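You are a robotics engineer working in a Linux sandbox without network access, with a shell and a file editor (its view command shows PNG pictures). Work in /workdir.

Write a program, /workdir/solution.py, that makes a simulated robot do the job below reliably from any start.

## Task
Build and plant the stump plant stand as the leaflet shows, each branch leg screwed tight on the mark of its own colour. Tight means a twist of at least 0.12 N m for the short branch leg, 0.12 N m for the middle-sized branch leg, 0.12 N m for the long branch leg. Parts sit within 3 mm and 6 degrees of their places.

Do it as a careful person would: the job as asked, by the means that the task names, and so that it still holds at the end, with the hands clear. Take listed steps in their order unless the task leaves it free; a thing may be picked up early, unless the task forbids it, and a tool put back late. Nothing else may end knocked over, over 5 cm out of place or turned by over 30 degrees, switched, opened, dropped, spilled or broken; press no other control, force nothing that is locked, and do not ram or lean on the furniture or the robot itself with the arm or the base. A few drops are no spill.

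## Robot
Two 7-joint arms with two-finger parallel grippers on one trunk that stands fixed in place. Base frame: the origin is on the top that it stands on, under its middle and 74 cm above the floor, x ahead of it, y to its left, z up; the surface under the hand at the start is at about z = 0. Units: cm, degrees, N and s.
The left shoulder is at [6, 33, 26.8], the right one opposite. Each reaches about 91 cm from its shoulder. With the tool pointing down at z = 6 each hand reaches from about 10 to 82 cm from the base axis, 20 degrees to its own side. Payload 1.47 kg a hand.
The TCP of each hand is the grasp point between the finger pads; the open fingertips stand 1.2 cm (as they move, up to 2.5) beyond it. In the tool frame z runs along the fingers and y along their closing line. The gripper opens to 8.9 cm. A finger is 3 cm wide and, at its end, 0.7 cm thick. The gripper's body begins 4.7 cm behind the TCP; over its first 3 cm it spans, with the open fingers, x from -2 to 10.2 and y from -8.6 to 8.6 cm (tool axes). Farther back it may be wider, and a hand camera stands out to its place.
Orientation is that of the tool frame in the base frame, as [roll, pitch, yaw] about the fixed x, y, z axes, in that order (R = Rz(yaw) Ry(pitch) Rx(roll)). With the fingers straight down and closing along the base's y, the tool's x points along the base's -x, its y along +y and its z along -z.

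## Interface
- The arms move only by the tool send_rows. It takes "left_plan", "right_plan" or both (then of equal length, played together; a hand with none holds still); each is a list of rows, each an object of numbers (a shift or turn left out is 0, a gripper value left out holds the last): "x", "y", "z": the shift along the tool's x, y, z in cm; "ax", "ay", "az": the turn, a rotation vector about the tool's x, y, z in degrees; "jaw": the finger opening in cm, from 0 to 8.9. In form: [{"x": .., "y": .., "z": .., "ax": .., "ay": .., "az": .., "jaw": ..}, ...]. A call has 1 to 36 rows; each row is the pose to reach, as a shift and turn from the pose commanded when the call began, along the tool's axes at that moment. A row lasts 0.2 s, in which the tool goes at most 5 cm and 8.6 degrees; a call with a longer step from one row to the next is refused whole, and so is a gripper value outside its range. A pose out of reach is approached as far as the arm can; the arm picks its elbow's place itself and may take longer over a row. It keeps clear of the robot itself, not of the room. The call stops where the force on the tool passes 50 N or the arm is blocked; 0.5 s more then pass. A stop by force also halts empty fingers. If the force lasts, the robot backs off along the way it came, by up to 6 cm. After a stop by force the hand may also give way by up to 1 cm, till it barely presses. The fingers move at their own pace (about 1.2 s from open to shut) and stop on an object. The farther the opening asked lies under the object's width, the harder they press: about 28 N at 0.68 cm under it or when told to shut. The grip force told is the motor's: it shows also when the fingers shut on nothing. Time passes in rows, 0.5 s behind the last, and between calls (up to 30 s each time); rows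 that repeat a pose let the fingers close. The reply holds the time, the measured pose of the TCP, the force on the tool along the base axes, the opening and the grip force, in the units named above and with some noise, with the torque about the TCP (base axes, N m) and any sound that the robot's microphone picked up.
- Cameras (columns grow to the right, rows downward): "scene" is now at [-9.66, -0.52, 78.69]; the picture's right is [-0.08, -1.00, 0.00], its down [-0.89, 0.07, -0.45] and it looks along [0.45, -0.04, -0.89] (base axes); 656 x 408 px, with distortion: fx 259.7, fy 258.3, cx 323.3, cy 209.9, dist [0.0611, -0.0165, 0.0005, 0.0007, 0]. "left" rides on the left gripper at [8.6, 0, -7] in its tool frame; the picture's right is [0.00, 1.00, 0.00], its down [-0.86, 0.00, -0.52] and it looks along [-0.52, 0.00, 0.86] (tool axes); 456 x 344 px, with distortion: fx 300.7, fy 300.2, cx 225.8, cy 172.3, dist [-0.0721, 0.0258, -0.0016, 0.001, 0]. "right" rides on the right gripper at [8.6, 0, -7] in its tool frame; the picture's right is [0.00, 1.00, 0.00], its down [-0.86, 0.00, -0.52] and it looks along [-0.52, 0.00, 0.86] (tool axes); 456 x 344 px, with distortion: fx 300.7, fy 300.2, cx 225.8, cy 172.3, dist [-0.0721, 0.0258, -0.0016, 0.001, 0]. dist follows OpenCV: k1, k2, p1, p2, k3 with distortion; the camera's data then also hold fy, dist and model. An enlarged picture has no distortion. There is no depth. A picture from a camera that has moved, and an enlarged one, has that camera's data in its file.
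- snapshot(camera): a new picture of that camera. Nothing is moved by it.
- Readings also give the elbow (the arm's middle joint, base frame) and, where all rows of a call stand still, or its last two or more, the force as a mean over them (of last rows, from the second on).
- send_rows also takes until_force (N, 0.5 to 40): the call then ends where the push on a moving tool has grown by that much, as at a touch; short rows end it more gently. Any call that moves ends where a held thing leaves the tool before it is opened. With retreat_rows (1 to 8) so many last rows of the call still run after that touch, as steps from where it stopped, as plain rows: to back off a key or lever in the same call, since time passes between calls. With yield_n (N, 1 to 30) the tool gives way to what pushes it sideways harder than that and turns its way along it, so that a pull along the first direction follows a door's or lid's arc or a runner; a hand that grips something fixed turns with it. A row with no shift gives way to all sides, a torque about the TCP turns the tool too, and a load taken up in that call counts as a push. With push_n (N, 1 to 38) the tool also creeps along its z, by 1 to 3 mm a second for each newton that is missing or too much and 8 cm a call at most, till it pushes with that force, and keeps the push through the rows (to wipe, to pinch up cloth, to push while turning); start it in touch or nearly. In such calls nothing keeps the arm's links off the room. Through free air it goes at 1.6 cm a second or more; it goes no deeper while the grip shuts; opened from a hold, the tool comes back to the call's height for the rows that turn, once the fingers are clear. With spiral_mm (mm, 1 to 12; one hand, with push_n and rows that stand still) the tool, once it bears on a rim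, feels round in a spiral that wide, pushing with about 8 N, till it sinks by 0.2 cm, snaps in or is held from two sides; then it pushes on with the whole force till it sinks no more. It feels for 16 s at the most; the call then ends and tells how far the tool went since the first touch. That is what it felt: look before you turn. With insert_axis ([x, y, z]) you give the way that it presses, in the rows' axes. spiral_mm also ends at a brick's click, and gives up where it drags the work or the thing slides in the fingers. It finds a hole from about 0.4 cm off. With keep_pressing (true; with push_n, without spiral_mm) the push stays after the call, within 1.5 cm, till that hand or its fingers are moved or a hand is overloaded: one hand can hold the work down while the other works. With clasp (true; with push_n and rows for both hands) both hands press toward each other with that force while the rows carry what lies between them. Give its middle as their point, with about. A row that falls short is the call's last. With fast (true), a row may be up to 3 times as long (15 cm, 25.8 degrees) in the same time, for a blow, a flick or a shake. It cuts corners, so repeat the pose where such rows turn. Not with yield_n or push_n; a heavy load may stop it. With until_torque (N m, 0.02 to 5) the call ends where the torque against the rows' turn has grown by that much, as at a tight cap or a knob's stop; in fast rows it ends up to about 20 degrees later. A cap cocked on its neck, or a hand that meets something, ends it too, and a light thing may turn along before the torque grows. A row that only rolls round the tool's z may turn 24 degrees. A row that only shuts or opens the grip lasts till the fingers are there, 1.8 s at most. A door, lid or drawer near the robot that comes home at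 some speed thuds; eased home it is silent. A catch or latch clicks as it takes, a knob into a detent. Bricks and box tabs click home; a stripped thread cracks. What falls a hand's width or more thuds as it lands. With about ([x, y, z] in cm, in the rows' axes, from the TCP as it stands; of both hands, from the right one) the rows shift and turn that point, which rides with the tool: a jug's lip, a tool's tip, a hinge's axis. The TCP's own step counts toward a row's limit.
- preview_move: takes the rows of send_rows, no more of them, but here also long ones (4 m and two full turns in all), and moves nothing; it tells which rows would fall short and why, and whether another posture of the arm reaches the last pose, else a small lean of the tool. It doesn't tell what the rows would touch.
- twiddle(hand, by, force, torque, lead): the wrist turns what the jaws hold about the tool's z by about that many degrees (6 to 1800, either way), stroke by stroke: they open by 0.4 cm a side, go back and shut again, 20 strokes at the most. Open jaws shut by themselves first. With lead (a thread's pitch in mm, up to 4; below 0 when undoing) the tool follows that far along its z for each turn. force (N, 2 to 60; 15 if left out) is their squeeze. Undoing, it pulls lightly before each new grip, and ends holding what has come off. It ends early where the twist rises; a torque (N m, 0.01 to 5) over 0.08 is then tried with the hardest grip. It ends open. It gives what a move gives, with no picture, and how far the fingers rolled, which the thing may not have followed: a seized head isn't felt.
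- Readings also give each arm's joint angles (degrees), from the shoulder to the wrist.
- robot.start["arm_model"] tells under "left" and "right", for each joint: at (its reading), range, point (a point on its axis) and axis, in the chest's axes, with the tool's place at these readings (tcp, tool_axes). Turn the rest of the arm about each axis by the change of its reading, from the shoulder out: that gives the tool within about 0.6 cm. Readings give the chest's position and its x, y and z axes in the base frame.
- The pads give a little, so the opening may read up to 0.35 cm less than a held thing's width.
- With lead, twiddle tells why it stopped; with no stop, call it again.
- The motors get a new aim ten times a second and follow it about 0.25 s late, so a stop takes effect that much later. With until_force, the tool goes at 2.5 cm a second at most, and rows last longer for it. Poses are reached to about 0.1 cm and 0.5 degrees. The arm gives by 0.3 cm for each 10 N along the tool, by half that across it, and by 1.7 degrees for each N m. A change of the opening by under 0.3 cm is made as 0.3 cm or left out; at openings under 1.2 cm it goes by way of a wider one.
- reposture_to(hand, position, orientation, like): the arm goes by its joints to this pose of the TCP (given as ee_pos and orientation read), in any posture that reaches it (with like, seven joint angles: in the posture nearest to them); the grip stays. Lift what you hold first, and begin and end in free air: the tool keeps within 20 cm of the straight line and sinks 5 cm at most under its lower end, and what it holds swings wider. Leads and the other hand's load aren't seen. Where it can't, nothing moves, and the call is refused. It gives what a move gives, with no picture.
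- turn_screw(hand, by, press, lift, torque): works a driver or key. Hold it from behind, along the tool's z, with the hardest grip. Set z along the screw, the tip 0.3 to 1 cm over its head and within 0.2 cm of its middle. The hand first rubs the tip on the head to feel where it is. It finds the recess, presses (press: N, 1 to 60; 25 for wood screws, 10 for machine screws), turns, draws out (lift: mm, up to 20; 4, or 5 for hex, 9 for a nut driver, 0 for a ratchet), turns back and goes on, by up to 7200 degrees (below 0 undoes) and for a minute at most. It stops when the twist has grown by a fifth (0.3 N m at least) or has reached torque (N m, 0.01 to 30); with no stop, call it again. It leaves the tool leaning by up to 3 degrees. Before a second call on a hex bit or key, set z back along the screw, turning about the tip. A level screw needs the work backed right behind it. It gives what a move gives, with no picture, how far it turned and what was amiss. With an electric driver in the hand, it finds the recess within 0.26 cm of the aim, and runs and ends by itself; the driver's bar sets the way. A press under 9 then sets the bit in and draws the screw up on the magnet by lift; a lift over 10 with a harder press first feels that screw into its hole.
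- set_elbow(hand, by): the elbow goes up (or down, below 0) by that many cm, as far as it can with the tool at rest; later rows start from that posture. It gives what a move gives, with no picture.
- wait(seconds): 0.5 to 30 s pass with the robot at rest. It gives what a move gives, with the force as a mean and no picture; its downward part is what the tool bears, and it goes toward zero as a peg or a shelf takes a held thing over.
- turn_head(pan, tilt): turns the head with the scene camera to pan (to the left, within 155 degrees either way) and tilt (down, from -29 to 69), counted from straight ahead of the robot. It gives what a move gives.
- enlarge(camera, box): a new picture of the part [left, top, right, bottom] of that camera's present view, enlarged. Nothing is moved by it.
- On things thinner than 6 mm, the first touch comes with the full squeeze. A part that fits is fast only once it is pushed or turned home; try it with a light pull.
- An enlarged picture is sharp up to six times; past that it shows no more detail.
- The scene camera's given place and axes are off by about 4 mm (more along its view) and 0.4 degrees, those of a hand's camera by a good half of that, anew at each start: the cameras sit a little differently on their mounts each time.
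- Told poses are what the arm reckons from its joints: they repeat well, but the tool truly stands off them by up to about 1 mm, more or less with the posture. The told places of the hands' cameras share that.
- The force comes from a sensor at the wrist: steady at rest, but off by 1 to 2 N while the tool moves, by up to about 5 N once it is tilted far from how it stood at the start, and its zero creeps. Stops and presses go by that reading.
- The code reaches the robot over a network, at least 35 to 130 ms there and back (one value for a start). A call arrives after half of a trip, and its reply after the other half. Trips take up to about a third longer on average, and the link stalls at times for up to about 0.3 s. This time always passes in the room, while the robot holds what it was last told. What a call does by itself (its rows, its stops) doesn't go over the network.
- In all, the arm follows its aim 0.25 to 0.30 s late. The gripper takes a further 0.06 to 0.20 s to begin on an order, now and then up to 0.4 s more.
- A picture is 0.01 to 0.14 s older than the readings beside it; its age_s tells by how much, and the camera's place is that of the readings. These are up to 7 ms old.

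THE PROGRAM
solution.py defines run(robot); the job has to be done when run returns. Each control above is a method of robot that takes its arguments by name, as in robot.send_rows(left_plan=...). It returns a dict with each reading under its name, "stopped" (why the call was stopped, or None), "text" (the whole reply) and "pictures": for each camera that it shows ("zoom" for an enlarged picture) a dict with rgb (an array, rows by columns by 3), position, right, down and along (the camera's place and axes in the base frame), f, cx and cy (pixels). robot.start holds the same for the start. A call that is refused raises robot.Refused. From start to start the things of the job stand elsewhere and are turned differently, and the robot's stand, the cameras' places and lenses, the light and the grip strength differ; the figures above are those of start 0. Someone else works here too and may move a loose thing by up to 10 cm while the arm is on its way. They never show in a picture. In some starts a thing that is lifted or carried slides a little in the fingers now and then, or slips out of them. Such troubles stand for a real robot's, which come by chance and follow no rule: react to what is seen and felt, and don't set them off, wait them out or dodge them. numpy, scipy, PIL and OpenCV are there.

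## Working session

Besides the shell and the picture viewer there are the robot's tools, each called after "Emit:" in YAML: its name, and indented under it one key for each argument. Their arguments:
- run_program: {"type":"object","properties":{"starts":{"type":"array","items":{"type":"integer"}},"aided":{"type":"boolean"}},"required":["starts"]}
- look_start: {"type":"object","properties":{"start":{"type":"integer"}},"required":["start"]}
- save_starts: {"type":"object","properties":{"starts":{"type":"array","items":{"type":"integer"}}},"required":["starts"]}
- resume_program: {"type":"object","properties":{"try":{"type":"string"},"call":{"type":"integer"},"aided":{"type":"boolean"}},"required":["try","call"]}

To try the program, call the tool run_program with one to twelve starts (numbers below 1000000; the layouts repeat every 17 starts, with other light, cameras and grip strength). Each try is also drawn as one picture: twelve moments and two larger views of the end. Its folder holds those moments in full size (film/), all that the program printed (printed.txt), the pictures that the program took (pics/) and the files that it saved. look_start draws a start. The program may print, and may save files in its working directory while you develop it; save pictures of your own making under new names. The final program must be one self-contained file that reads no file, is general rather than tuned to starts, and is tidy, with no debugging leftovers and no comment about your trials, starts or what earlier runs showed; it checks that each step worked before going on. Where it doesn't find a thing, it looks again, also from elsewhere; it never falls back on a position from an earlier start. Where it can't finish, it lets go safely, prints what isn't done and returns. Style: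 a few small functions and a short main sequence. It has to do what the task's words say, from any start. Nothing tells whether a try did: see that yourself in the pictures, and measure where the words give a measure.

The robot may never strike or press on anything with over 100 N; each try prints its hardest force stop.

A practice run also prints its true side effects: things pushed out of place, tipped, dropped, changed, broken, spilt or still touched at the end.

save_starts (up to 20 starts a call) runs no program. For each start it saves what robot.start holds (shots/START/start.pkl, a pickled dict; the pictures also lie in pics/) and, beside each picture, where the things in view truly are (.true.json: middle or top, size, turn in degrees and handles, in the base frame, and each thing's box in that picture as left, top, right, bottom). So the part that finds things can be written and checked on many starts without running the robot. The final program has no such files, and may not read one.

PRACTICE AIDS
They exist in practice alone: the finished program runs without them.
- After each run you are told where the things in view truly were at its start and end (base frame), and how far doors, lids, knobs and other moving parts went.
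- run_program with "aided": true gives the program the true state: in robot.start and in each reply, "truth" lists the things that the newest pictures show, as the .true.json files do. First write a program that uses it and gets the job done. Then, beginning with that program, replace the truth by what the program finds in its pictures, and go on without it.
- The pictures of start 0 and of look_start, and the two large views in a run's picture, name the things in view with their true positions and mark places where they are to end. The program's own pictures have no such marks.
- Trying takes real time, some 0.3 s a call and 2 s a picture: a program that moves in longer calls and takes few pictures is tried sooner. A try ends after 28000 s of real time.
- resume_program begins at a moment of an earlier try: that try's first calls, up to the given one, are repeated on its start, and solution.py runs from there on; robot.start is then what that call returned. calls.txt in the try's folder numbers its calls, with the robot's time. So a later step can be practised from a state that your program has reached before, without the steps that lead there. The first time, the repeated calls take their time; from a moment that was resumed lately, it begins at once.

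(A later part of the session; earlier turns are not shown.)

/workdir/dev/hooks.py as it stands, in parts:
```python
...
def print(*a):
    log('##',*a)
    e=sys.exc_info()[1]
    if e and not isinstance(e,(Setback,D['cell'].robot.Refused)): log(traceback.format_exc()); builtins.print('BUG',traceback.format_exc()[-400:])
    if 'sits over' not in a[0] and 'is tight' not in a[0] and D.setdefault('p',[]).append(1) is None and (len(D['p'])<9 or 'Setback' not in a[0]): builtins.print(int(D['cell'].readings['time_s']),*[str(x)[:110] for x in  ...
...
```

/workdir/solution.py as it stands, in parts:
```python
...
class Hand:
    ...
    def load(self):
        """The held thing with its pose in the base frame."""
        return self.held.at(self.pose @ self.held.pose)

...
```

Emit:
run_program:
  starts: [99,100,101,102,103,104,105,106,107,108,109,113]

```text
start 99: the program ran to its end; ended at 1041 s after 678 calls; force stops 0; side effects: none; picture: runs/037_start99/film.png
truly, at the start (base frame, cm): stump foot middle [32.4, -22.6, 2.9], turned 56.0 degrees; log slice middle [28.5, -3.8, 1.0], turned 38.0 degrees; pot saucer middle [41.7, -35.9, 0.8], turned 104.0 degrees; orange thumb pot middle [69.3, -34.4, 2.1], turned 5.0 degrees; rosette succulent middle [50.5, -44.6, 2.9], turned -3.0 degrees; log slice middle [10.8, -16.8, 1.0], turned 77.0 degrees; pot saucer middle [75.4, -13.3, 0.8], turned 22.0 degrees; blue thumb pot middle [52.8, -28.2, 2.1], turned -51.0 degrees; barrel cactus middle [56.6, -21.1, 3.2], turned 25.0 degrees; log slice middle [23.3, 11.1, 1.0], turned 141.0 degrees; pot saucer middle [64.2, -41.1, 0.8], turned -163.0 degrees; yellow thumb pot middle [51.6, -13.3, 2.1], turned 153.0 degrees; column cactus middle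 [40.8, -2.2, 4.0], turned 111.0 degrees; short branch leg middle [34.4, 20.0, 1.1], turned -141.0 degrees; middle-sized branch leg middle [16.8, 3.0, 1.1], turned 58.0 degrees; long branch leg middle [31.0, 14.2, 5.9], turned -45.0 degrees
truly, at the end (base frame, cm): stump foot middle [32.1, -22.5, 2.9], turned 55.0 degrees; log slice middle [36.2, -25.4, 9.0], turned -125.0 degrees; pot saucer middle [32.5, -17.5, 13.0], turned 174.0 degrees; orange thumb pot middle [36.1, -25.6, 12.2], turned 59.0 degrees; rosette succulent middle [36.0, -25.7, 13.6], turned 22.0 degrees; log slice middle [27.6, -24.7, 14.2], turned -68.0 degrees; pot saucer middle [27.6, -24.7, 15.6], turned 31.0 degrees; blue thumb pot middle [32.5, -17.4, 14.8], turned -33.0 degrees; barrel cactus middle [32.5, -17.5, 16.5], turned 50.0 degrees; log slice middle [32.5, -17.5, 11.6], turned 174.0 degrees; pot saucer middle [36.2, -25.5, 10.4], turned 176.0 degrees; yellow thumb pot middle [27.4, -24.7, 17.4], turned 147.0 degrees; column cactus middle [27.4, -24.7, 19.9], turned 90.0 degrees; short branch leg middle [36.2, -25.4, 7.1], turned -170.0 degrees; middle-sized branch leg middle [32.6, -17.6, 8.4], turned -34.0 degrees; long branch leg middle [27.6, -24.6, 9.7], turned -64.0 degrees
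The short leg sits over the red mark.
The short leg is tight.
The middle leg sits over the yellow mark.
The middle leg is tight.
The long leg sits over the blue mark.
The long leg is tight.
The slice sits over the red mark.
The slice sits over the yellow mark.
The slice sits over the blue mark.
The saucer sits over the red mark.
The saucer sits over the yellow mark.
The saucer sits over the blue mark.
The orange pot sits over the red mark.
Setback: the blue pot does not sit in its place.
The blue pot sits over the yellow mark.
The yellow pot sits over the blue mark.
The rosette sits over the red mark.
The barrel cactus sits over the yellow mark.
The column cactus sits over the blue mark.
The stand is built and planted.

start 100: the program ran to its end; ended at 2227 s after 1602 calls; force stops 0; side effects: none; picture: runs/037_start100/film.png
truly, at the start (base frame, cm): stump foot middle [26.9, -33.5, 2.9], turned -129.0 degrees; log slice middle [46.8, -28.8, 1.0], turned -85.0 degrees; pot saucer middle [47.5, -39.1, 0.8], turned -44.0 degrees; orange thumb pot middle [27.2, -58.5, 2.1], turned -151.0 degrees; rosette succulent middle [41.0, -52.6, 2.9], turned -26.0 degrees; log slice middle [6.0, -19.7, 1.0], turned -148.0 degrees; pot saucer middle [11.2, -52.8, 0.8], turned 124.0 degrees; blue thumb pot middle [50.7, -62.6, 2.1], turned 52.0 degrees; barrel cactus middle [14.9, -61.2, 3.2], turned -103.0 degrees; log slice middle [35.9, -8.8, 1.0], turned 35.0 degrees; pot saucer middle [38.7, -60.1, 0.8], turned 106.0 degrees; yellow thumb pot middle [53.0, -72.9, 2.1], turned 132.0 degrees; column cactus middle [42.3, -72.1, 4.0], turned -137.0 degrees; short branch leg middle [26.2, -7.9, 1.1], turned -166.0 degrees; middle-sized branch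 leg middle [44.6, 0.7, 1.1], turned -167.0 degrees; long branch leg middle [47.0, -6.9, 5.9], turned -90.0 degrees
truly, at the end (base frame, cm): stump foot middle [26.7, -33.3, 2.9], turned -130.0 degrees; log slice middle [22.9, -30.1, 9.0], turned 50.0 degrees; pot saucer middle [47.5, -39.1, 0.8], turned -44.0 degrees; orange thumb pot middle [27.2, -58.5, 2.1], turned -151.0 degrees; rosette succulent middle [41.0, -52.6, 2.9], turned -26.0 degrees; log slice middle [24.1, -11.6, 1.0], turned -164.0 degrees; blue thumb pot middle [50.7, -62.6, 2.1], turned 52.0 degrees; log slice middle [32.1, 0.3, 1.0], turned 140.0 degrees; pot saucer middle [38.7, -60.1, 0.8], turned 106.0 degrees; yellow thumb pot middle [53.0, -72.9, 2.1], turned 132.0 degrees; column cactus middle [42.3, -72.1, 4.0], turned -137.0 degrees; middle-sized branch leg middle [25.8, -38.2, 8.4], turned 100.0 degrees; long branch leg middle [31.4, -31.5, 9.7], turned -145.0 degrees
k: the slice did not find its seat.
Setback: the slice did not find its seat.
Setback: the slice did not find its seat.
Setback: the slice did not find its seat.
Setback: the slice did not find its seat.
Setback: the slice did not find its seat.
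Setback: the slice did not find its seat.
Setback: the slice did not find its seat.
Setback: the slice did not find its seat.
Setback: the slice did not find its seat.
Setback: the slice did not find its seat.
Setback: the slice did not find its seat.
Setback: the slice did not find its seat.
Setback: the slice did not find its seat.
Setback: the slice did not find its seat.
Setback: the slice did not find its seat.
Setback: the slice did not find its seat.
Setback: the slice did not find its seat.
Setback: the slice did not find its seat.
Setback: the slice did not find its seat.
Setback: the slice did not find its seat.
Setback: the slice did not find its seat.
Setback: the slice did not find its seat.
Setback: the slice did not find its seat.
Setback: the slice did not find its seat.
Setback: the slice did not find its seat.
Setback: the stand is not where it was.
Setback: the slice did not find its seat.
Setback: the slice did not find its seat.
Setback: the slice did not find its seat.
Setback: the slice did not find its seat.
Setback: the slice did not find its seat.
Setback: the slice did not find its seat.
Setback: the slice did not find its seat.
Setback: the slice did not find its seat.
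Setback: the slice did not find its seat.
Setback: the slice did not find its seat.
Setback: the slice did not find its seat.
Setback: the slice did not find its seat.
Setback: the slice did not find its seat.
Setback: the slice did not find its seat.
Setback: the slice did not find its seat.
Setback: the slice did not find its seat.
Setback: the slice did not find its seat.
Setback: the slice did not find its seat.
Setback: the slice did not find its seat.
Setback: the slice did not find its seat.
Setback: the slice did not find its seat.
Setback: the slice did not find its seat.
Setback: the slice did not find its seat.
Not done: the slice over the red mark, the slice over the yellow mark, the slice over the blue mark, the saucer over the red mark, the saucer over the yellow mark, the saucer over the blue mark, the orange pot over the red mark, the blue pot over the yellow mark, the yellow pot over the blue mark, the rosette over the red mark, the barrel cactus over the yellow mark, the column cactus over the blue mark.

start 101: the program ran to its end; ended at 1090 s after 712 calls; force stops 0; side effects: none; picture: runs/037_start101/film.png
truly, at the start (base frame, cm): stump foot middle [28.0, -29.6, 2.9], turned -51.0 degrees; log slice middle [10.0, -21.6, 1.0], turned -82.0 degrees; pot saucer middle [48.5, -17.6, 0.8], turned 30.0 degrees; orange thumb pot middle [62.5, -40.5, 2.1], turned -166.0 degrees; rosette succulent middle [48.5, -31.0, 2.9], turned 84.0 degrees; log slice middle [7.2, -8.7, 1.0], turned 50.0 degrees; pot saucer middle [70.5, -34.4, 0.8], turned -178.0 degrees; blue thumb pot middle [67.7, -23.9, 2.1], turned 110.0 degrees; barrel cactus middle [30.9, -50.3, 3.2], turned -133.0 degrees; log slice middle [36.5, -11.9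, 1.0], turned -68.0 degrees; pot saucer middle [42.5, -52.2, 0.8], turned 93.0 degrees; yellow thumb pot middle [41.9, -21.8, 2.1], turned 126.0 degrees; column cactus middle [41.9, -41.1, 4.0], turned -8.0 degrees; short branch leg middle [20.6, 12.0, 1.1], turned 112.0 degrees; middle-sized branch leg middle [10.3, 7.8, 1.1], turned 103.0 degrees; long branch leg middle [16.3, 1.4, 5.9], turned -24.0 degrees
truly, at the end (base frame, cm): stump foot middle [27.8, -29.6, 2.9], turned -52.0 degrees; log slice middle [32.4, -31.5, 11.6], turned 70.0 degrees; pot saucer middle [27.0, -24.7, 15.6], turned 173.0 degrees; orange thumb pot middle [23.8, -32.8, 12.2], turned -112.0 degrees; rosette succulent middle [23.7, -32.8, 13.6], turned 92.0 degrees; log slice middle [27.1, -24.6, 14.2], turned -172.0 degrees; pot saucer middle [32.4, -31.4, 13.0], turned -171.0 degrees; blue thumb pot middle [32.3, -31.5, 14.8], turned 103.0 degrees; barrel cactus middle [32.2, -31.4, 16.5], turned -95.0 degrees; log slice middle [23.8, -32.7, 9.0], turned -52.0 degrees; pot saucer middle [23.8, -32.7, 10.4], turned 86.0 degrees; yellow thumb pot middle [27.0, -24.7, 17.4], turned 133.0 degrees; column cactus middle [26.9, -24.7, 19.9], turned 31.0 degrees; long branch leg middle [27.1, -24.6, 9.7], turned -156.0 degrees
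The short leg sits over the red mark.
The short leg is tight.
The middle leg sits over the yellow mark.
The middle leg is tight.
The long leg sits over the blue mark.
The long leg is tight.
The slice sits over the red mark.
The slice sits over the yellow mark.
The slice sits over the blue mark.
The saucer sits over the red mark.
The saucer sits over the yellow mark.
The saucer sits over the blue mark.
The orange pot sits over the red mark.
The blue pot sits over the yellow mark.
The yellow pot sits over the blue mark.
The rosette sits over the red mark.
The barrel cactus sits over the yellow mark.
The column cactus sits over the blue mark.
The stand is built and planted.

start 102: the program ran to its end; ended at 1022 s after 662 calls; force stops 0; side effects: none; picture: runs/037_start102/film.png
truly, at the start (base frame, cm): stump foot middle [30.9, -17.6, 2.9], turned 38.0 degrees; log slice middle [13.6, 9.3, 1.0], turned 37.0 degrees; pot saucer middle [42.2, -27.9, 0.8], turned -34.0 degrees; orange thumb pot middle [65.6, -31.0, 2.1], turned 32.0 degrees; rosette succulent middle [28.8, -39.9, 2.9], turned -162.0 degrees; log slice middle [6.8, -10.2, 1.0], turned 103.0 degrees; pot saucer middle [50.2, -36.5, 0.8], turned -17.0 degrees; blue thumb pot middle [53.6, -28.2, 2.1], turned -59.0 degrees; barrel cactus middle [41.9, -44.9, 3.2], turned -132.0 degrees; log slice middle [21.5, -2.3, 1.0], turned 143.0 degrees; pot saucer middle [69.4, -16.0, 0.8], turned -72.0 degrees; yellow thumb pot middle [61.6, -39.6, 2.1], turned 119.0 degrees; column cactus middle [50.7, -46.3, 4.0], turned 58.0 degrees; short branch leg middle [24.6, 2.6, 1.1], turned -139.0 degrees; middle-sized branch leg middle [21.8, 14.7, 1.1], turned -20.0 degrees; long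 branch leg middle [25.7, 9.7, 5.9], turned -39.0 degrees
truly, at the end (base frame, cm): stump foot middle [30.9, -17.7, 2.9], turned 39.0 degrees; log slice middle [34.0, -21.7, 9.0], turned 37.0 degrees; pot saucer middle [26.0, -18.5, 15.6], turned -41.0 degrees; orange thumb pot middle [34.0, -21.8, 12.2], turned 100.0 degrees; rosette succulent middle [34.1, -21.8, 13.6], turned -124.0 degrees; log slice middle [32.7, -13.1, 11.6], turned 158.0 degrees; pot saucer middle [32.8, -13.2, 13.0], turned 96.0 degrees; blue thumb pot middle [32.9, -13.1, 14.8], turned -96.0 degrees; barrel cactus middle [32.9, -13.2, 16.5], turned -79.0 degrees; log slice middle [26.0, -18.5, 14.2], turned -82.0 degrees; pot saucer middle [34.0, -21.8, 10.4], turned -17.0 degrees; yellow thumb pot middle [26.1, -18.5, 17.4], turned 157.0 degrees; column cactus middle [26.1, -18.5, 19.9], turned 110.0 degrees; long branch leg middle [25.9, -18.5, 9.7], turned -30.0 degrees
The short leg sits over the red mark.
The short leg is tight.
The middle leg sits over the yellow mark.
The middle leg is tight.
The long leg sits over the blue mark.
The long leg is tight.
The slice sits over the red mark.
The slice sits over the yellow mark.
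The slice sits over the blue mark.
The saucer sits over the red mark.
The saucer sits over the yellow mark.
The saucer sits over the blue mark.
The orange pot sits over the red mark.
The blue pot sits over the yellow mark.
The yellow pot sits over the blue mark.
The rosette sits over the red mark.
The barrel cactus sits over the yellow mark.
The column cactus sits over the blue mark.
The stand is built and planted.

start 103: the program ran to its end; ended at 1089 s after 681 calls; force stops 0; side effects: none; picture: runs/037_start103/film.png
truly, at the start (base frame, cm): stump foot middle [35.4, -17.3, 2.9], turned -22.0 degrees; log slice middle [27.9, 2.8, 1.0], turned -10.0 degrees; pot saucer middle [46.7, -1.2, 0.8], turned 66.0 degrees; orange thumb pot middle [56.5, -31.3, 2.1], turned -128.0 degrees; rosette succulent middle [54.5, -24.0, 2.9], turned 57.0 degrees; log slice middle [8.3, -19.6, 1.0], turned 111.0 degrees; pot saucer middle [65.0, -23.4, 0.8], turned 174.0 degrees; blue thumb pot middle [53.8, -52.3, 2.1], turned -86.0 degrees; barrel cactus middle [48.1, -32.5, 3.2], turned 165.0 degrees; log slice middle [15.8, 13.1, 1.0], turned 69.0 degrees; pot saucer middle [76.5, -31.9, 0.8], turned -138.0 degrees; yellow thumb pot middle [66.4, -38.2, 2.1], turned -78.0 degrees; column cactus middle [57.8, -15.3, 4.0], turned -28.0 degrees; short branch leg middle [40.3, 3.6, 2.3], turned -143.0 degrees; middle-sized branch leg middle [37.7, 16.0, 1.1], turned -152.0 degrees; long branch leg middle [31.0, 14.2, 5.9], turned -45.0 degrees
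truly, at the end (base frame, cm): stump foot middle [35.5, -17.2, 2.9], turned -23.0 degrees; log slice middle [40.5, -16.6, 11.6], turned -82.0 degrees; pot saucer middle [33.5, -21.7, 10.4], turned 13.0 degrees; orange thumb pot middle [33.5, -21.7, 12.2], turned -16.0 degrees; rosette succulent middle [33.5, -21.7, 13.6], turned 63.0 degrees; log slice middle [32.5, -13.2, 14.2], turned -143.0 degrees; pot saucer middle [40.6, -16.6, 13.0], turned -163.0 degrees; blue thumb pot middle [40.5, -16.6, 14.8], turned -4.0 degrees; barrel cactus middle [40.4, -16.6, 16.5], turned -173.0 degrees; log slice middle [33.6, -21.8, 9.0], turned -24.0 degrees; pot saucer middle [32.6, -13.1, 15.6], turned 4.0 degrees; yellow thumb pot middle [32.5, -13.1, 17.4], turned -41.0 degrees; column cactus middle [32.5, -13.0, 19.9], turned -6.0 degrees; short branch leg middle [33.6, -21.8, 7.1], turned 38.0 degrees; middle-sized branch leg middle [40.5, -16.6, 8.4], turned -137.0 degrees; long branch leg middle [32.5, -13.2, 9.7], turned -83.0 degrees
The short leg sits over the red mark.
The short leg is tight.
Setback: the fingers missed the middle leg.
The middle leg sits over the yellow mark.
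The middle leg is tight.
The long leg sits over the blue mark.
The long leg is tight.
The slice sits over the red mark.
The slice sits over the yellow mark.
The slice sits over the blue mark.
The saucer sits over the red mark.
The saucer sits over the yellow mark.
The saucer sits over the blue mark.
The orange pot sits over the red mark.
The blue pot sits over the yellow mark.
The yellow pot sits over the blue mark.
The rosette sits over the red mark.
The barrel cactus sits over the yellow mark.
The column cactus sits over the blue mark.
The stand is built and planted.

start 104: the program ran to its end; ended at 1190 s after 719 calls; force stops 0; side effects: none; picture: runs/037_start104/film.png
truly, at the start (base frame, cm): stump foot middle [28.1, -27.1, 2.9], turned -129.0 degrees; log slice middle [10.0, -21.2, 1.0], turned -138.0 degrees; pot saucer middle [39.3, -13.8, 0.8], turned -44.0 degrees; orange thumb pot middle [49.2, -26.2, 2.1], turned 116.0 degrees; rosette succulent middle [51.9, -53.3, 2.9], turned 3.0 degrees; log slice middle [3.0, -11.3, 1.0], turned 38.0 degrees; pot saucer middle [44.5, -34.2, 0.8], turned -79.0 degrees; blue thumb pot middle [47.7, -16.5, 2.1], turned 50.0 degrees; barrel cactus middle [29.5, -47.7, 3.2], turned -11.0 degrees; log slice middle [22.7, -3.9, 1.0], turned -9.0 degrees; pot saucer middle [52.6, -41.5, 0.8], turned -130.0 degrees; yellow thumb pot middle [64.6, -27.5, 2.1], turned -10.0 degrees; column cactus middle [75.1, -31.2, 4.0], turned -153.0 degrees; short branch leg middle [36.7, -7.2, 1.1], turned 142.0 degrees; middle-sized branch leg middle [13.3, 10.3, 1.1], turned -150.0 degrees; long branch leg middle [24.8, 7.5, 5.9], turned -42.0 degrees
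truly, at the end (base frame, cm): stump foot middle [28.2, -27.2, 2.9], turned -130.0 degrees; log slice middle [32.9, -25.5, 14.2], turned 111.0 degrees; pot saucer middle [24.4, -24.1, 10.4], turned -8.0 degrees; orange thumb pot middle [24.5, -24.1, 12.2], turned 153.0 degrees; rosette succulent middle [24.5, -24.1, 13.6], turned 53.0 degrees; log slice middle [27.4, -32.2, 11.6], turned 170.0 degrees; pot saucer middle [27.5, -32.2, 13.0], turned -177.0 degrees; blue thumb pot middle [27.5, -32.2, 14.8], turned -59.0 degrees; barrel cactus middle [27.6, -32.2, 16.5], turned 25.0 degrees; log slice middle [24.4, -24.0, 9.0], turned 50.0 degrees; pot saucer middle [33.0, -25.5, 15.6], turned -3.0 degrees; yellow thumb pot middle [33.0, -25.6, 17.4], turned -4.0 degrees; column cactus middle [33.0, -25.6, 19.9], turned -148.0 degrees; short branch leg middle [24.3, -24.0, 7.1], turned -49.0 degrees; middle-sized branch leg middle [27.4, -32.2, 8.4], turned -115.0 degrees; long branch leg middle [32.9, -25.5, 9.7], turned -97.0 degrees
The short leg sits over the red mark.
The short leg is tight.
Setback: the fingers missed the middle leg.
The middle leg sits over the yellow mark.
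The middle leg is tight.
The long leg sits over the blue mark.
The long leg is tight.
The slice sits over the red mark.
The slice sits over the yellow mark.
The slice sits over the blue mark.
The saucer sits over the red mark.
The saucer sits over the yellow mark.
The saucer sits over the blue mark.
The orange pot sits over the red mark.
Setback: the blue pot does not sit in its place.
The blue pot sits over the yellow mark.
The yellow pot sits over the blue mark.
The rosette sits over the red mark.
The barrel cactus sits over the yellow mark.
The column cactus sits over the blue mark.
The stand is built and planted.

start 105: the program ran to its end; ended at 1201 s after 728 calls; force stops 0; side effects: none; picture: runs/037_start105/film.png
truly, at the start (base frame, cm): stump foot middle [37.0, -22.6, 2.9], turned 34.0 degrees; log slice middle [25.7, -7.4, 1.0], turned 36.0 degrees; pot saucer middle [66.4, -27.3, 0.8], turned -98.0 degrees; orange thumb pot middle [79.2, -27.9, 2.1], turned -45.0 degrees; rosette succulent middle [60.4, -21.8, 2.9], turned -22.0 degrees; log slice middle [16.9, 0.8, 1.0], turned -39.0 degrees; pot saucer middle [56.3, -28.9, 0.8], turned 123.0 degrees; blue thumb pot middle [46.1, -7.5, 2.1], turned -169.0 degrees; barrel cactus middle [73.2, -35.3, 3.2], turned -159.0 degrees; log slice middle [25.0, 7.7, 1.0], turned -74.0 degrees; pot saucer middle [52.6, -45.7, 0.8], turned 155.0 degrees; yellow thumb pot middle [78.3, -18.2, 2.1], turned 24.0 degrees; column cactus middle [55.7, -10.6, 4.0], turned 174.0 degrees; short branch leg middle [40.3, 3.6, 2.3], turned -174.0 degrees; middle-sized branch leg middle [35.4, 19.6, 1.1], turned -172.0 degrees; long branch leg middle [31.0, 14.2, 5.9], turned -45.0 degrees
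truly, at the end (base frame, cm): stump foot middle [36.9, -22.5, 2.9], turned 33.0 degrees; log slice middle [31.9, -22.8, 14.2], turned -84.0 degrees; pot saucer middle [39.2, -18.1, 13.0], turned -109.0 degrees; orange thumb pot middle [39.8, -26.7, 12.2], turned 79.0 degrees; rosette succulent middle [39.7, -26.7, 13.6], turned -19.0 degrees; log slice middle [39.7, -26.7, 9.0], turned 31.0 degrees; pot saucer middle [39.8, -26.7, 10.4], turned 127.0 degrees; blue thumb pot middle [39.2, -18.0, 14.8], turned 150.0 degrees; barrel cactus middle [39.3, -18.0, 16.5], turned -125.0 degrees; log slice middle [39.1, -18.1, 11.6], turned -27.0 degrees; pot saucer middle [32.0, -22.8, 15.6], turned 129.0 degrees; yellow thumb pot middle [32.1, -22.8, 17.4], turned 118.0 degrees; column cactus middle [32.0, -22.8, 19.9], turned 177.0 degrees; middle-sized branch leg middle [39.2, -18.0, 8.4], turned -169.0 degrees; long branch leg middle [31.9, -22.8, 9.7], turned -71.0 degrees
The short leg sits over the red mark.
The short leg is tight.
The middle leg sits over the yellow mark.
The middle leg is tight.
The long leg sits over the blue mark.
The long leg is tight.
Setback: the fingers missed the slice.
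The slice sits over the red mark.
The slice sits over the yellow mark.
The slice sits over the blue mark.
The saucer sits over the red mark.
The saucer sits over the yellow mark.
The saucer sits over the blue mark.
The orange pot sits over the red mark.
The blue pot sits over the yellow mark.
The yellow pot sits over the blue mark.
The rosette sits over the red mark.
The barrel cactus sits over the yellow mark.
The column cactus sits over the blue mark.
The stand is built and planted.

start 106: the program ran to its end; ended at 1073 s after 714 calls; force stops 0; side effects: none; picture: runs/037_start106/film.png
truly, at the start (base frame, cm): stump foot middle [44.4, -1.5, 2.9], turned 0.0 degrees; log slice middle [27.7, -1.4, 1.0], turned 27.0 degrees; pot saucer middle [50.0, -15.2, 0.8], turned 12.0 degrees; orange thumb pot middle [78.2, 6.1, 2.1], turned -8.0 degrees; rosette succulent middle [57.8, 11.8, 2.9], turned -173.0 degrees; log slice middle [11.3, -9.0, 1.0], turned -43.0 degrees; pot saucer middle [71.6, -6.2, 0.8], turned -18.0 degrees; blue thumb pot middle [64.9, 16.1, 2.1], turned -30.0 degrees; barrel cactus middle [74.7, 25.6, 3.2], turned -18.0 degrees; log slice middle [8.7, 20.1, 1.0], turned -95.0 degrees; pot saucer middle [80.0, -10.5, 0.8], turned -23.0 degrees; yellow thumb pot middle [59.1, -2.5, 2.1], turned -2.0 degrees; column cactus middle [65.7, 7.0, 4.0], turned -171.0 degrees; short branch leg middle [15.6, 10.9, 1.1], turned 120.0 degrees; middle-sized branch leg middle [43.5, 10.3, 1.1], turned -45.0 degrees; long branch leg middle [23.8, 14.3, 5.9], turned -4.0 degrees
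truly, at the end (base frame, cm): stump foot middle [44.3, -1.4, 2.9], turned -1.0 degrees; log slice middle [44.2, -6.3, 9.0], turned -1.0 degrees; pot saucer middle [44.2, -6.3, 10.4], turned -65.0 degrees; orange thumb pot middle [44.2, -6.3, 12.2], turned 21.0 degrees; rosette succulent middle [44.2, -6.3, 13.6], turned 156.0 degrees; log slice middle [48.7, 1.0, 11.6], turned -61.0 degrees; pot saucer middle [48.7, 1.1, 13.0], turned -79.0 degrees; blue thumb pot middle [48.7, 1.1, 14.8], turned -46.0 degrees; barrel cactus middle [48.7, 1.2, 16.5], turned -49.0 degrees; log slice middle [40.0, 1.2, 14.2], turned -122.0 degrees; pot saucer middle [40.0, 1.3, 15.6], turned 109.0 degrees; yellow thumb pot middle [40.0, 1.3, 17.4], turned -18.0 degrees; column cactus middle [40.1, 1.3, 19.9], turned 173.0 degrees; middle-sized branch leg middle [48.7, 1.0, 8.4], turned -175.0 degrees; long branch leg middle [40.0, 1.2, 9.7], turned -6.0 degrees
The short leg sits over the red mark.
The short leg is tight.
The middle leg sits over the yellow mark.
The middle leg is tight.
The long leg sits over the blue mark.
The long leg is tight.
The slice sits over the red mark.
The slice sits over the yellow mark.
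The slice sits over the blue mark.
The saucer sits over the red mark.
The saucer sits over the yellow mark.
The saucer sits over the blue mark.
The orange pot sits over the red mark.
The blue pot sits over the yellow mark.
The yellow pot sits over the blue mark.
The rosette sits over the red mark.
The barrel cactus sits over the yellow mark.
The column cactus sits over the blue mark.
The stand is built and planted.

start 107: the program ran to its end; ended at 1008 s after 672 calls; force stops 0; side effects: none; picture: runs/037_start107/film.png
truly, at the start (base frame, cm): stump foot middle [27.3, -11.8, 2.9], turned -93.0 degrees; log slice middle [34.8, 5.1, 1.0], turned 6.0 degrees; pot saucer middle [27.7, -28.9, 0.8], turned 15.0 degrees; orange thumb pot middle [54.8, -41.6, 2.1], turned 70.0 degrees; rosette succulent middle [42.4, -15.5, 2.9], turned -64.0 degrees; log slice middle [22.9, 22.5, 1.0], turned 17.0 degrees; pot saucer middle [24.8, -39.8, 0.8], turned -132.0 degrees; blue thumb pot middle [46.2, -43.4, 2.1], turned 159.0 degrees; log slice middle [34.6, 19.0, 1.0], turned -40.0 degrees; pot saucer middle [37.7, -31.0, 0.8], turned -78.0 degrees; yellow thumb pot middle [43.6, -23.0, 2.1], turned 123.0 degrees; column cactus middle [41.6, -5.2, 4.0], turned 16.0 degrees; short branch leg middle [32.6, 27.1, 1.1], turned 172.0 degrees; middle-sized branch leg middle [21.0, 13.8, 1.1], turned -154.0 degrees; long branch leg middle [45.6, 23.7, 5.9], turned -86.0 degrees; peg strip middle [46.0, 17.7, 1.1], turned -86.0 degrees
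truly, at the end (base frame, cm): stump foot middle [27.6, -11.6, 2.9], turned -91.0 degrees; log slice middle [22.7, -11.5, 9.0], turned -92.0 degrees; pot saucer middle [30.3, -7.3, 15.6], turned -61.0 degrees; orange thumb pot middle [22.7, -11.4, 12.2], turned 69.0 degrees; rosette succulent middle [22.8, -11.4, 13.6], turned -35.0 degrees; log slice middle [30.2, -7.3, 14.2], turned -34.0 degrees; pot saucer middle [30.2, -16.0, 13.0], turned -178.0 degrees; blue thumb pot middle [30.2, -15.9, 14.8], turned 173.0 degrees; barrel cactus middle [30.2, -15.8, 16.5], turned 102.0 degrees; log slice middle [30.1, -16.0, 11.6], turned -151.0 degrees; pot saucer middle [22.7, -11.4, 10.4], turned -94.0 degrees; yellow thumb pot middle [30.4, -7.2, 17.4], turned 151.0 degrees; column cactus middle [30.4, -7.2, 19.9], turned 30.0 degrees; short branch leg middle [22.6, -11.5, 7.1], turned -176.0 degrees; middle-sized branch leg middle [30.1, -16.0, 8.4], turned 38.0 degrees; long branch leg middle [30.2, -7.3, 9.7], turned -132.0 degrees
The short leg sits over the red mark.
The short leg is tight.
The middle leg sits over the yellow mark.
The middle leg is tight.
The long leg sits over the blue mark.
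The long leg is tight.
Setback: the slice does not sit in its place.
The slice sits over the red mark.
The slice sits over the yellow mark.
The slice sits over the blue mark.
The saucer sits over the red mark.
The saucer sits over the yellow mark.
The saucer sits over the blue mark.
The orange pot sits over the red mark.
The blue pot sits over the yellow mark.
The yellow pot sits over the blue mark.
The rosette sits over the red mark.
The barrel cactus sits over the yellow mark.
The column cactus sits over the blue mark.
The stand is built and planted.

start 108: the program ran to its end; ended at 1029 s after 702 calls; force stops 0; side effects: none; picture: runs/037_start108/film.png
truly, at the start (base frame, cm): stump foot middle [26.0, -36.2, 2.9], turned -89.0 degrees; log slice middle [16.9, -17.6, 1.0], turned 71.0 degrees; pot saucer middle [53.9, -62.2, 0.8], turned -51.0 degrees; orange thumb pot middle [37.1, -60.0, 2.1], turned -134.0 degrees; rosette succulent middle [44.6, -49.1, 2.9], turned 119.0 degrees; log slice middle [21.2, 1.3, 1.0], turned 67.0 degrees; pot saucer middle [22.6, -62.8, 0.8], turned -89.0 degrees; blue thumb pot middle [16.7, -54.1, 2.1], turned 3.0 degrees; barrel cactus middle [41.1, -40.4, 3.2], turned 78.0 degrees; log slice middle [36.0, -13.4, 1.0], turned -84.0 degrees; pot saucer middle [32.8, -70.6, 0.8], turned 90.0 degrees; yellow thumb pot middle [5.8, -51.0, 2.1], turned 73.0 degrees; column cactus middle [45.7, -30.7, 4.0], turned -96.0 degrees; short branch leg middle [27.4, -16.5, 1.1], turned 84.0 degrees; middle-sized branch leg middle [39.2, -4.9, 1.1], turned -166.0 degrees; long branch leg middle [46.9, -6.6, 5.9], turned -89.0 degrees
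truly, at the end (base frame, cm): stump foot middle [26.4, -36.1, 2.9], turned -87.0 degrees; log slice middle [29.1, -40.3, 11.6], turned 31.0 degrees; pot saucer middle [28.7, -31.7, 15.6], turned -3.0 degrees; orange thumb pot middle [21.3, -36.4, 12.2], turned -57.0 degrees; rosette succulent middle [21.4, -36.4, 13.6], turned 136.0 degrees; log slice middle [28.7, -31.6, 14.2], turned -28.0 degrees; pot saucer middle [21.4, -36.4, 10.4], turned -86.0 degrees; blue thumb pot middle [29.2, -40.4, 14.8], turned 36.0 degrees; barrel cactus middle [29.2, -40.3, 16.5], turned 79.0 degrees; log slice middle [21.4, -36.3, 9.0], turned -88.0 degrees; pot saucer middle [29.1, -40.4, 13.0], turned 152.0 degrees; yellow thumb pot middle [28.9, -31.8, 17.4], turned -90.0 degrees; column cactus middle [28.9, -31.7, 19.9], turned -94.0 degrees; middle-sized branch leg middle [29.1, -40.3, 8.4], turned 29.0 degrees; long branch leg middle [28.6, -31.6, 9.7], turned 154.0 degrees
The short leg sits over the red mark.
The short leg is tight.
The middle leg sits over the yellow mark.
The middle leg is tight.
The long leg sits over the blue mark.
The long leg is tight.
The slice sits over the red mark.
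The slice sits over the yellow mark.
The slice sits over the blue mark.
The saucer sits over the red mark.
The saucer sits over the yellow mark.
The saucer sits over the blue mark.
The orange pot sits over the red mark.
The blue pot sits over the yellow mark.
The yellow pot sits over the blue mark.
The rosette sits over the red mark.
The barrel cactus sits over the yellow mark.
The column cactus sits over the blue mark.
The stand is built and planted.

start 109: the program ran to its end; ended at 1008 s after 675 calls; force stops 0; side effects: none; picture: runs/037_start109/film.png
truly, at the start (base frame, cm): stump foot middle [27.9, -21.1, 2.9], turned -132.0 degrees; log slice middle [18.0, -5.8, 1.0], turned -25.0 degrees; pot saucer middle [41.3, -48.6, 0.8], turned -2.0 degrees; orange thumb pot middle [67.1, -16.5, 2.1], turned -158.0 degrees; rosette succulent middle [74.9, -22.3, 2.9], turned 1.0 degrees; log slice middle [16.3, 10.0, 1.0], turned 140.0 degrees; pot saucer middle [62.9, -34.1, 0.8], turned -113.0 degrees; blue thumb pot middle [34.5, -39.0, 2.1], turned -30.0 degrees; barrel cactus middle [49.0, -17.0, 3.2], turned 148.0 degrees; log slice middle [8.7, -16.0, 1.0], turned -56.0 degrees; pot saucer middle [44.3, -34.2, 0.8], turned -94.0 degrees; yellow thumb pot middle [56.7, -27.1, 2.1], turned 89.0 degrees; column cactus middle [53.3, -37.8, 4.0], turned -113.0 degrees; short branch leg middle [41.0, -11.1, 1.1], turned 71.0 degrees; middle-sized branch leg middle [36.9, -0.5, 1.1], turned 163.0 degrees; long branch leg middle [23.1, 16.6, 5.9], turned -44.0 degrees
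truly, at the end (base frame, cm): stump foot middle [27.9, -21.3, 2.9], turned -131.0 degrees; log slice middle [32.7, -19.6, 14.2], turned -72.0 degrees; pot saucer middle [27.1, -26.2, 13.0], turned 3.0 degrees; orange thumb pot middle [24.2, -18.1, 12.2], turned -150.0 degrees; rosette succulent middle [24.2, -18.2, 13.6], turned 36.0 degrees; log slice middle [27.0, -26.2, 11.6], turned 168.0 degrees; pot saucer middle [32.7, -19.6, 15.6], turned -149.0 degrees; blue thumb pot middle [27.1, -26.2, 14.8], turned -40.0 degrees; barrel cactus middle [27.2, -26.3, 16.5], turned 152.0 degrees; log slice middle [24.1, -18.0, 9.0], turned 49.0 degrees; pot saucer middle [24.2, -18.1, 10.4], turned 38.0 degrees; yellow thumb pot middle [32.8, -19.6, 17.4], turned 109.0 degrees; column cactus middle [32.8, -19.7, 19.9], turned -78.0 degrees; short branch leg middle [24.1, -18.0, 7.1], turned 144.0 degrees; long branch leg middle [32.7, -19.6, 9.7], turned -85.0 degrees
The short leg sits over the red mark.
The short leg is tight.
The middle leg sits over the yellow mark.
The middle leg is tight.
The long leg sits over the blue mark.
The long leg is tight.
Setback: the slice slipped out of the fingers.
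The slice sits over the red mark.
The slice sits over the yellow mark.
The slice sits over the blue mark.
Setback: the saucer slipped out of the fingers.
The saucer sits over the red mark.
The saucer sits over the yellow mark.
The saucer sits over the blue mark.
The orange pot sits over the red mark.
The blue pot sits over the yellow mark.
The yellow pot sits over the blue mark.
The rosette sits over the red mark.
The barrel cactus sits over the yellow mark.
The column cactus sits over the blue mark.
The stand is built and planted.

start 113: the program ran to its end; ended at 1088 s after 715 calls; force stops 0; side effects: none; picture: runs/037_start113/film.png
truly, at the start (base frame, cm): stump foot middle [22.4, -18.3, 2.9], turned -84.0 degrees; log slice middle [13.9, -0.9, 1.0], turned 36.0 degrees; pot saucer middle [39.8, -21.7, 0.8], turned -146.0 degrees; orange thumb pot middle [19.2, -34.6, 2.1], turned -117.0 degrees; rosette succulent middle [43.2, -46.8, 2.9], turned 9.0 degrees; log slice middle [22.8, 11.4, 1.0], turned 65.0 degrees; barrel cactus middle [34.3, -49.3, 3.2], turned 48.0 degrees; log slice middle [33.1, 1.1, 1.0], turned -95.0 degrees; pot saucer middle [15.9, -54.6, 0.8], turned 62.0 degrees; yellow thumb pot middle [26.9, -44.1, 2.1], turned -1.0 degrees; column cactus middle [36.1, -34.1, 4.0], turned 54.0 degrees; short branch leg middle [44.3, -8.5, 1.1], turned 171.0 degrees; middle-sized branch leg middle [38.5, -28.9, 1.1], turned 65.0 degrees; long branch leg middle [42.5, 11.4, 5.9], turned -95.0 degrees; plant stand leaflet middle [58.0, -19.5, 13.3], turned -90.0 degrees; peg strip middle [42.0, 5.4, 1.1], turned -95.0 degrees
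truly, at the end (base frame, cm): stump foot middle [22.4, -18.3, 2.9], turned -85.0 degrees; log slice middle [24.5, -13.8, 14.2], turned -25.0 degrees; pot saucer middle [25.4, -22.4, 13.0], turned -126.0 degrees; orange thumb pot middle [17.4, -19.0, 12.2], turned -138.0 degrees; rosette succulent middle [17.5, -19.0, 13.6], turned 90.0 degrees; log slice middle [17.4, -18.8, 9.0], turned 95.0 degrees; pot saucer middle [17.3, -18.9, 10.4], turned 174.0 degrees; blue thumb pot middle [25.3, -22.5, 14.8], turned -90.0 degrees; barrel cactus middle [25.3, -22.5, 16.5], turned 113.0 degrees; log slice middle [25.3, -22.4, 11.6], turned -146.0 degrees; pot saucer middle [24.4, -13.8, 15.6], turned -77.0 degrees; yellow thumb pot middle [24.4, -13.8, 17.4], turned 80.0 degrees; column cactus middle [24.4, -13.8, 19.9], turned 106.0 degrees; short branch leg middle [17.4, -18.8, 7.1], turned 156.0 degrees; middle-sized branch leg middle [25.3, -22.4, 8.4], turned -154.0 degrees; long branch leg middle [24.5, -13.8, 9.7], turned -134.0 degrees
Setback: the short leg slipped out of the fingers.
The short leg sits over the red mark.
The short leg is tight.
The middle leg sits over the yellow mark.
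The middle leg is tight.
The long leg sits over the blue mark.
The long leg is tight.
The slice sits over the red mark.
The slice sits over the yellow mark.
The slice sits over the blue mark.
The saucer sits over the red mark.
The saucer sits over the yellow mark.
The saucer sits over the blue mark.
The orange pot sits over the red mark.
The blue pot sits over the yellow mark.
The yellow pot sits over the blue mark.
The rosette sits over the red mark.
The barrel cactus sits over the yellow mark.
The column cactus sits over the blue mark.
The stand is built and planted.
```

```bash
cd /workdir; cp solution.py /tmp/solution_037.py; head -24 runs/037_start100/printed.txt | uniq -c; awk '{print $1,$2,$4}' runs/037_start100/calls.txt | awk '$3=="turn_head"' | head -12 | tr '\n' ';'; ls runs/037_start100/pics/*.png | wc -l;  python3 - <<'E'
import glob,json,os
fs=sorted(glob.glob('/workdir/runs/037_start100/pics/*_zoom.json'),key=lambda f:int(os.path.basename(f).split('_')[0]))
calls=[l.split() for l in open('/workdir/runs/037_start100/calls.txt') if 'enlarge' in l]
print(len(fs),len(calls))
for f,c in list(zip(fs,calls))[30:95]:
    d=json.load(open(f))
    if d['position'][2]<70: print(os.path.basename(f)[:-10],c[0],c[1],[round(x) for x in d['position']],end=' | ')
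    else: print('H',end='')
E
```

```text
      1 The short leg sits over the red mark.
      1 The short leg is tight.
      1 The middle leg sits over the yellow mark.
      1 The middle leg is tight.
      1 The long leg sits over the blue mark.
      1 The long leg is tight.
      1 Setback: the slice does not sit in its place.
     17 Setback: the slice did not find its seat.
7 12.8 turn_head;9 15.5 turn_head;11 17.4 turn_head;13 19.0 turn_head;486 804.9 turn_head;540 873.7 turn_head;600 950.6 turn_head;653 1024.8 turn_head;712 1099.5 turn_head;764 1170.9 turn_head;817 1246.7 turn_head;866 1311.6 turn_head;385
382 382
107 88 160.6 [12, -12, 10] | 117 95 170.6 [21, -35, 22] | 128 105 183.7 [19, -38, 23] | 137 112 195.9 [17, -36, 23] | 240 205 344.8 [33, -2, 11] | 246 211 354.3 [33, -2, 4] | 252 215 362.3 [39, 4, 22] | 265 227 382.6 [51, 13, 19] | 271 233 394.8 [52, 13, 12] | 275 237 399.8 [26, -44, 24] | 284 245 410.7 [25, -47, 24] | 286 247 413.1 [32, -44, 24] | 349 306 506.4 [55, -4, 23] | 358 314 527.8 [55, -5, 16] | 361 317 531.4 [36, -35, 27] | 371 327 544.1 [38, -37, 27] | 373 329 546.0 [37, -38, 27] | 444 396 655.3 [15, -15, 13] | 450 402 664.2 [15, -14, 6] | 453 405 669.8 [17, -19, 13] | 466 417 691.8 [47, -37, 17] | 472 423 700.5 [48, -37, 9] | 479 429 710.2 [26, -26, 25] | 489 438 728.0 [28, -24, 24] | 493 442 742.7 [43, -4, 16] | 499 448 751.6 [43, -3, 10] | 506 454 760.3 [19, -34, 25] | 512 459 766.4 [19, -34, 25] | 517 464 772.4 [19, -34, 25] | 527 473 786.7 [36, -8, 17] | HHHHHHHHHHH556 501 817.1 [17, -20, 16] | 564 509 827.5 [18, -20, 9] | 568 513 832.0 [19, -34, 25] | 574 519 839.7 [19, -34, 24] | 580 524 849.1 [26, -25, 24] | 587 531 859.5 [20, -8, 16] | HHHHHHHHHHH612 556 886.3 [39, -6, 17] | 619 562 895.5 [39, -7, 10] | 626 568 904.1 [19, -34, 25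] | 631 573 910.3 [19, -34, 25] | 636 578 916.4 [19, -34, 25] | 648 588 931.1 [36, 4, 17] | H
```

View /workdir/runs/037_start100/film.png

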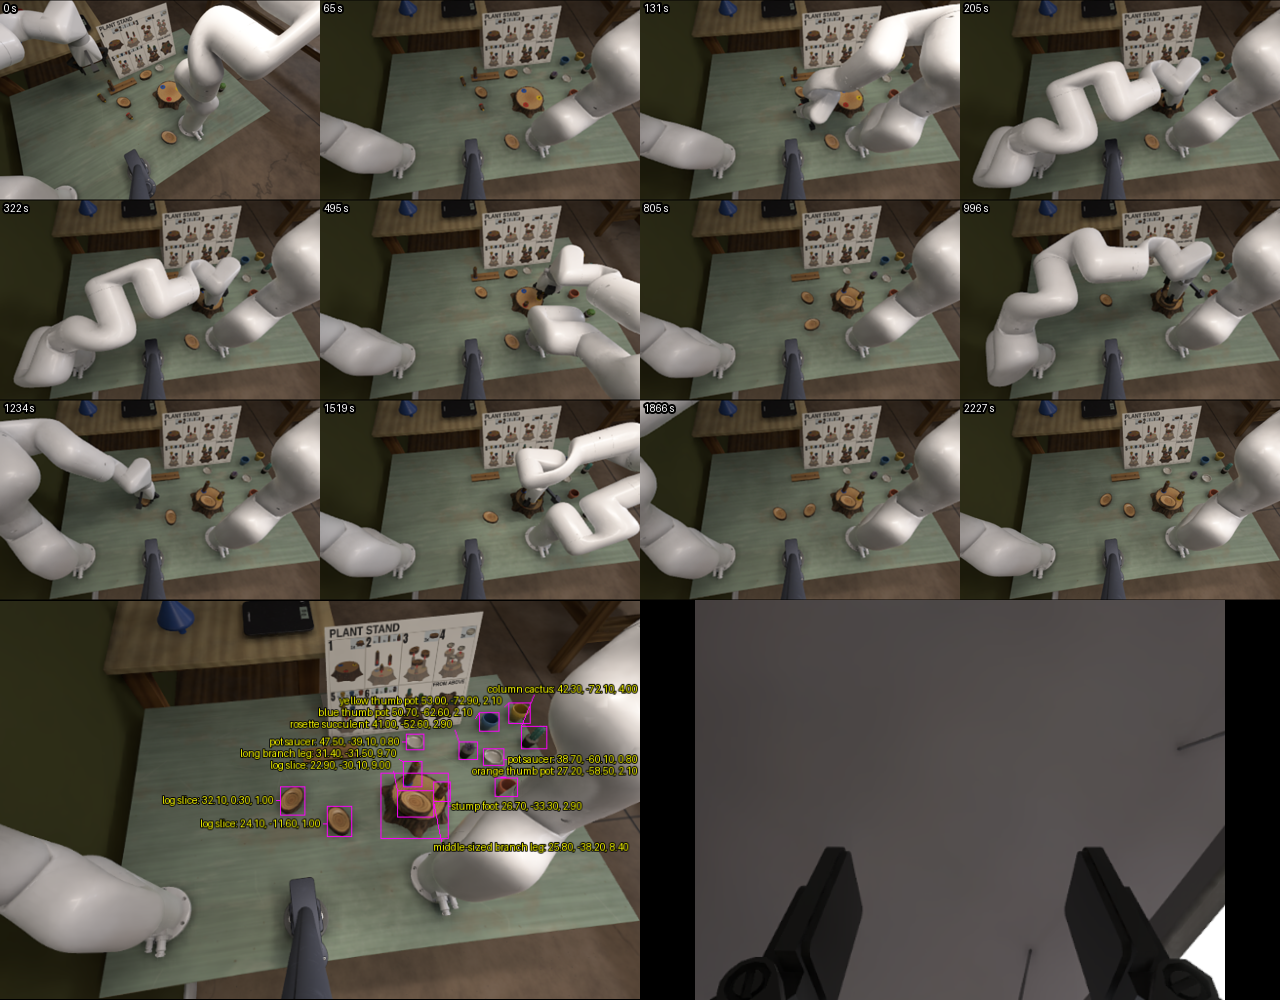

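```bash
cd /workdir; python3 - <<'E'
import cv2,numpy as np,json,glob
ims=[]
for n in ('479','489','506','580'):
    f=f'runs/037_start100/pics/{n}_zoom.png'
    im=cv2.imread(f); print(n,json.load(open(f[:-3]+'json')))
    ims.append(cv2.resize((255*(im/255.)**0.7).astype(np.uint8),(684,520)))
cv2.imwrite('/tmp/m.png',np.vstack([np.hstack(ims[:2]),np.hstack(ims[2:])]))
E
sed -n 428,445p runs/037_start100/calls.txt | tr '\n' ';'; sed -n 1,77p src/a_head.py | tail -50; grep -n "def follow" -A12 src/b_shapes.py
```

```text
479 {'position': [26.44, -25.69, 24.55], 'right': [0.7619, -0.6476, -0.0029], 'down': [-0.5524, -0.6522, 0.5191], 'along': [-0.338, -0.394, -0.8547], 'f': 286.2, 'cx': 226.3, 'cy': 172.7, 'age_s': 0.08}
489 {'position': [28.33, -23.57, 24.41], 'right': [0.7669, -0.6417, -0.0108], 'down': [-0.544, -0.6589, 0.5196], 'along': [-0.3405, -0.3926, -0.8543], 'f': 286.2, 'cx': 226.3, 'cy': 172.7, 'age_s': 0.071}
506 {'position': [19.21, -34.32, 24.57], 'right': [-0.7754, 0.6315, -0.0025], 'down': [0.5372, 0.6617, 0.5231], 'along': [0.332, 0.4043, -0.8523], 'f': 286.2, 'cx': 226.3, 'cy': 172.7, 'age_s': 0.075}
580 {'position': [26.42, -25.47, 24.49], 'right': [0.7732, -0.6341, -0.0101], 'down': [-0.5393, -0.6658, 0.5157], 'along': [-0.3337, -0.3932, -0.8568], 'f': 286.2, 'cx': 226.3, 'cy': 172.7, 'age_s': 0.099}
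428 710.1 s reposture_to;429 710.2 s enlarge;430 711.3 s send_rows;431 713.9 s send_rows;432 714.7 s send_rows;433 716.8 s send_rows;434 724.3 s send_rows;435 725.5 s send_rows;436 726.7 s send_rows;437 727.9 s send_rows;438 728.0 s enlarge;439 739.0 s reposture_to;440 740.8 s reposture_to;441 742.6 s reposture_to;442 742.7 s enlarge;443 744.2 s send_rows;444 745.0 s send_rows;445 748.6 s send_rows;# ---------------------------------------------------------------- poses

def frame(position=(0, 0, 0), turn=(0, 0, 0)):
    """The pose with this position and rotation vector."""
    pose = np.eye(4)
    pose[:3, :3] = Rotation.from_rotvec(turn, degrees=True).as_matrix()
    pose[:3, 3] = position
    return pose


def frame_of_axes(position, axes):
    """The pose with this position and these x, y and z axes."""
    return frame(position, Rotation.from_matrix(np.transpose(axes)).as_rotvec(degrees=True))


def twist(pose):
    """The position and rotation vector of a pose, as six numbers."""
    return np.r_[pose[:3, 3], Rotation.from_matrix(pose[:3, :3]).as_rotvec(degrees=True)]


def spin(angle):
    return frame(turn=(0, 0, angle))


def lifted(pose, by):
    return frame((0, 0, by)) @ pose


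def placed(pose, points):
    return np.asarray(points) @ pose[:3, :3].T + pose[:3, 3]


def heading(vector):
    return np.degrees(np.arctan2(vector[1], vector[0]))


def lean(pose):
    """The angle between a pose's z axis and the vertical."""
    return np.degrees(np.arccos(np.clip(pose[2, 2], -1, 1)))


def apart(one, other):
    """The level distance between two poses."""
    return norm(one[:2, 3] - other[:2, 3])


def hand_pose(position, yaw, tilt=0, bank=0):
    """Fingers down with the camera on the side of yaw; a tilt above 0 lowers the camera, a bank one of the fingers."""
    return frame(position, (0, 0, yaw)) @ frame(turn=(180 + bank, 0, 0)) @ frame(turn=(0, -tilt, 0))

130:    def follow(self, seen):
131-        """Take over a newly seen pose, unless it only confirms one that was seen better."""
132-        if seen.error < 1.4 * self.error or norm(seen.middle() - self.middle()) > 1.5 * seen.error:
133-            self.pose, self.trust, self.error = seen.pose, seen.trust, seen.error
134-
135-    def join(self, other):
136-        for solid in map(copy.copy, other.solids):
137-            solid.pose = inv(self.pose) @ other.pose @ solid.pose
138-            self.solids.append(solid)
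139-
140-
141-def gaps(balls, things):
142-    """For each set of balls (x, y, z, radius), its least distance from the things, counted up to 4 cm."""
```

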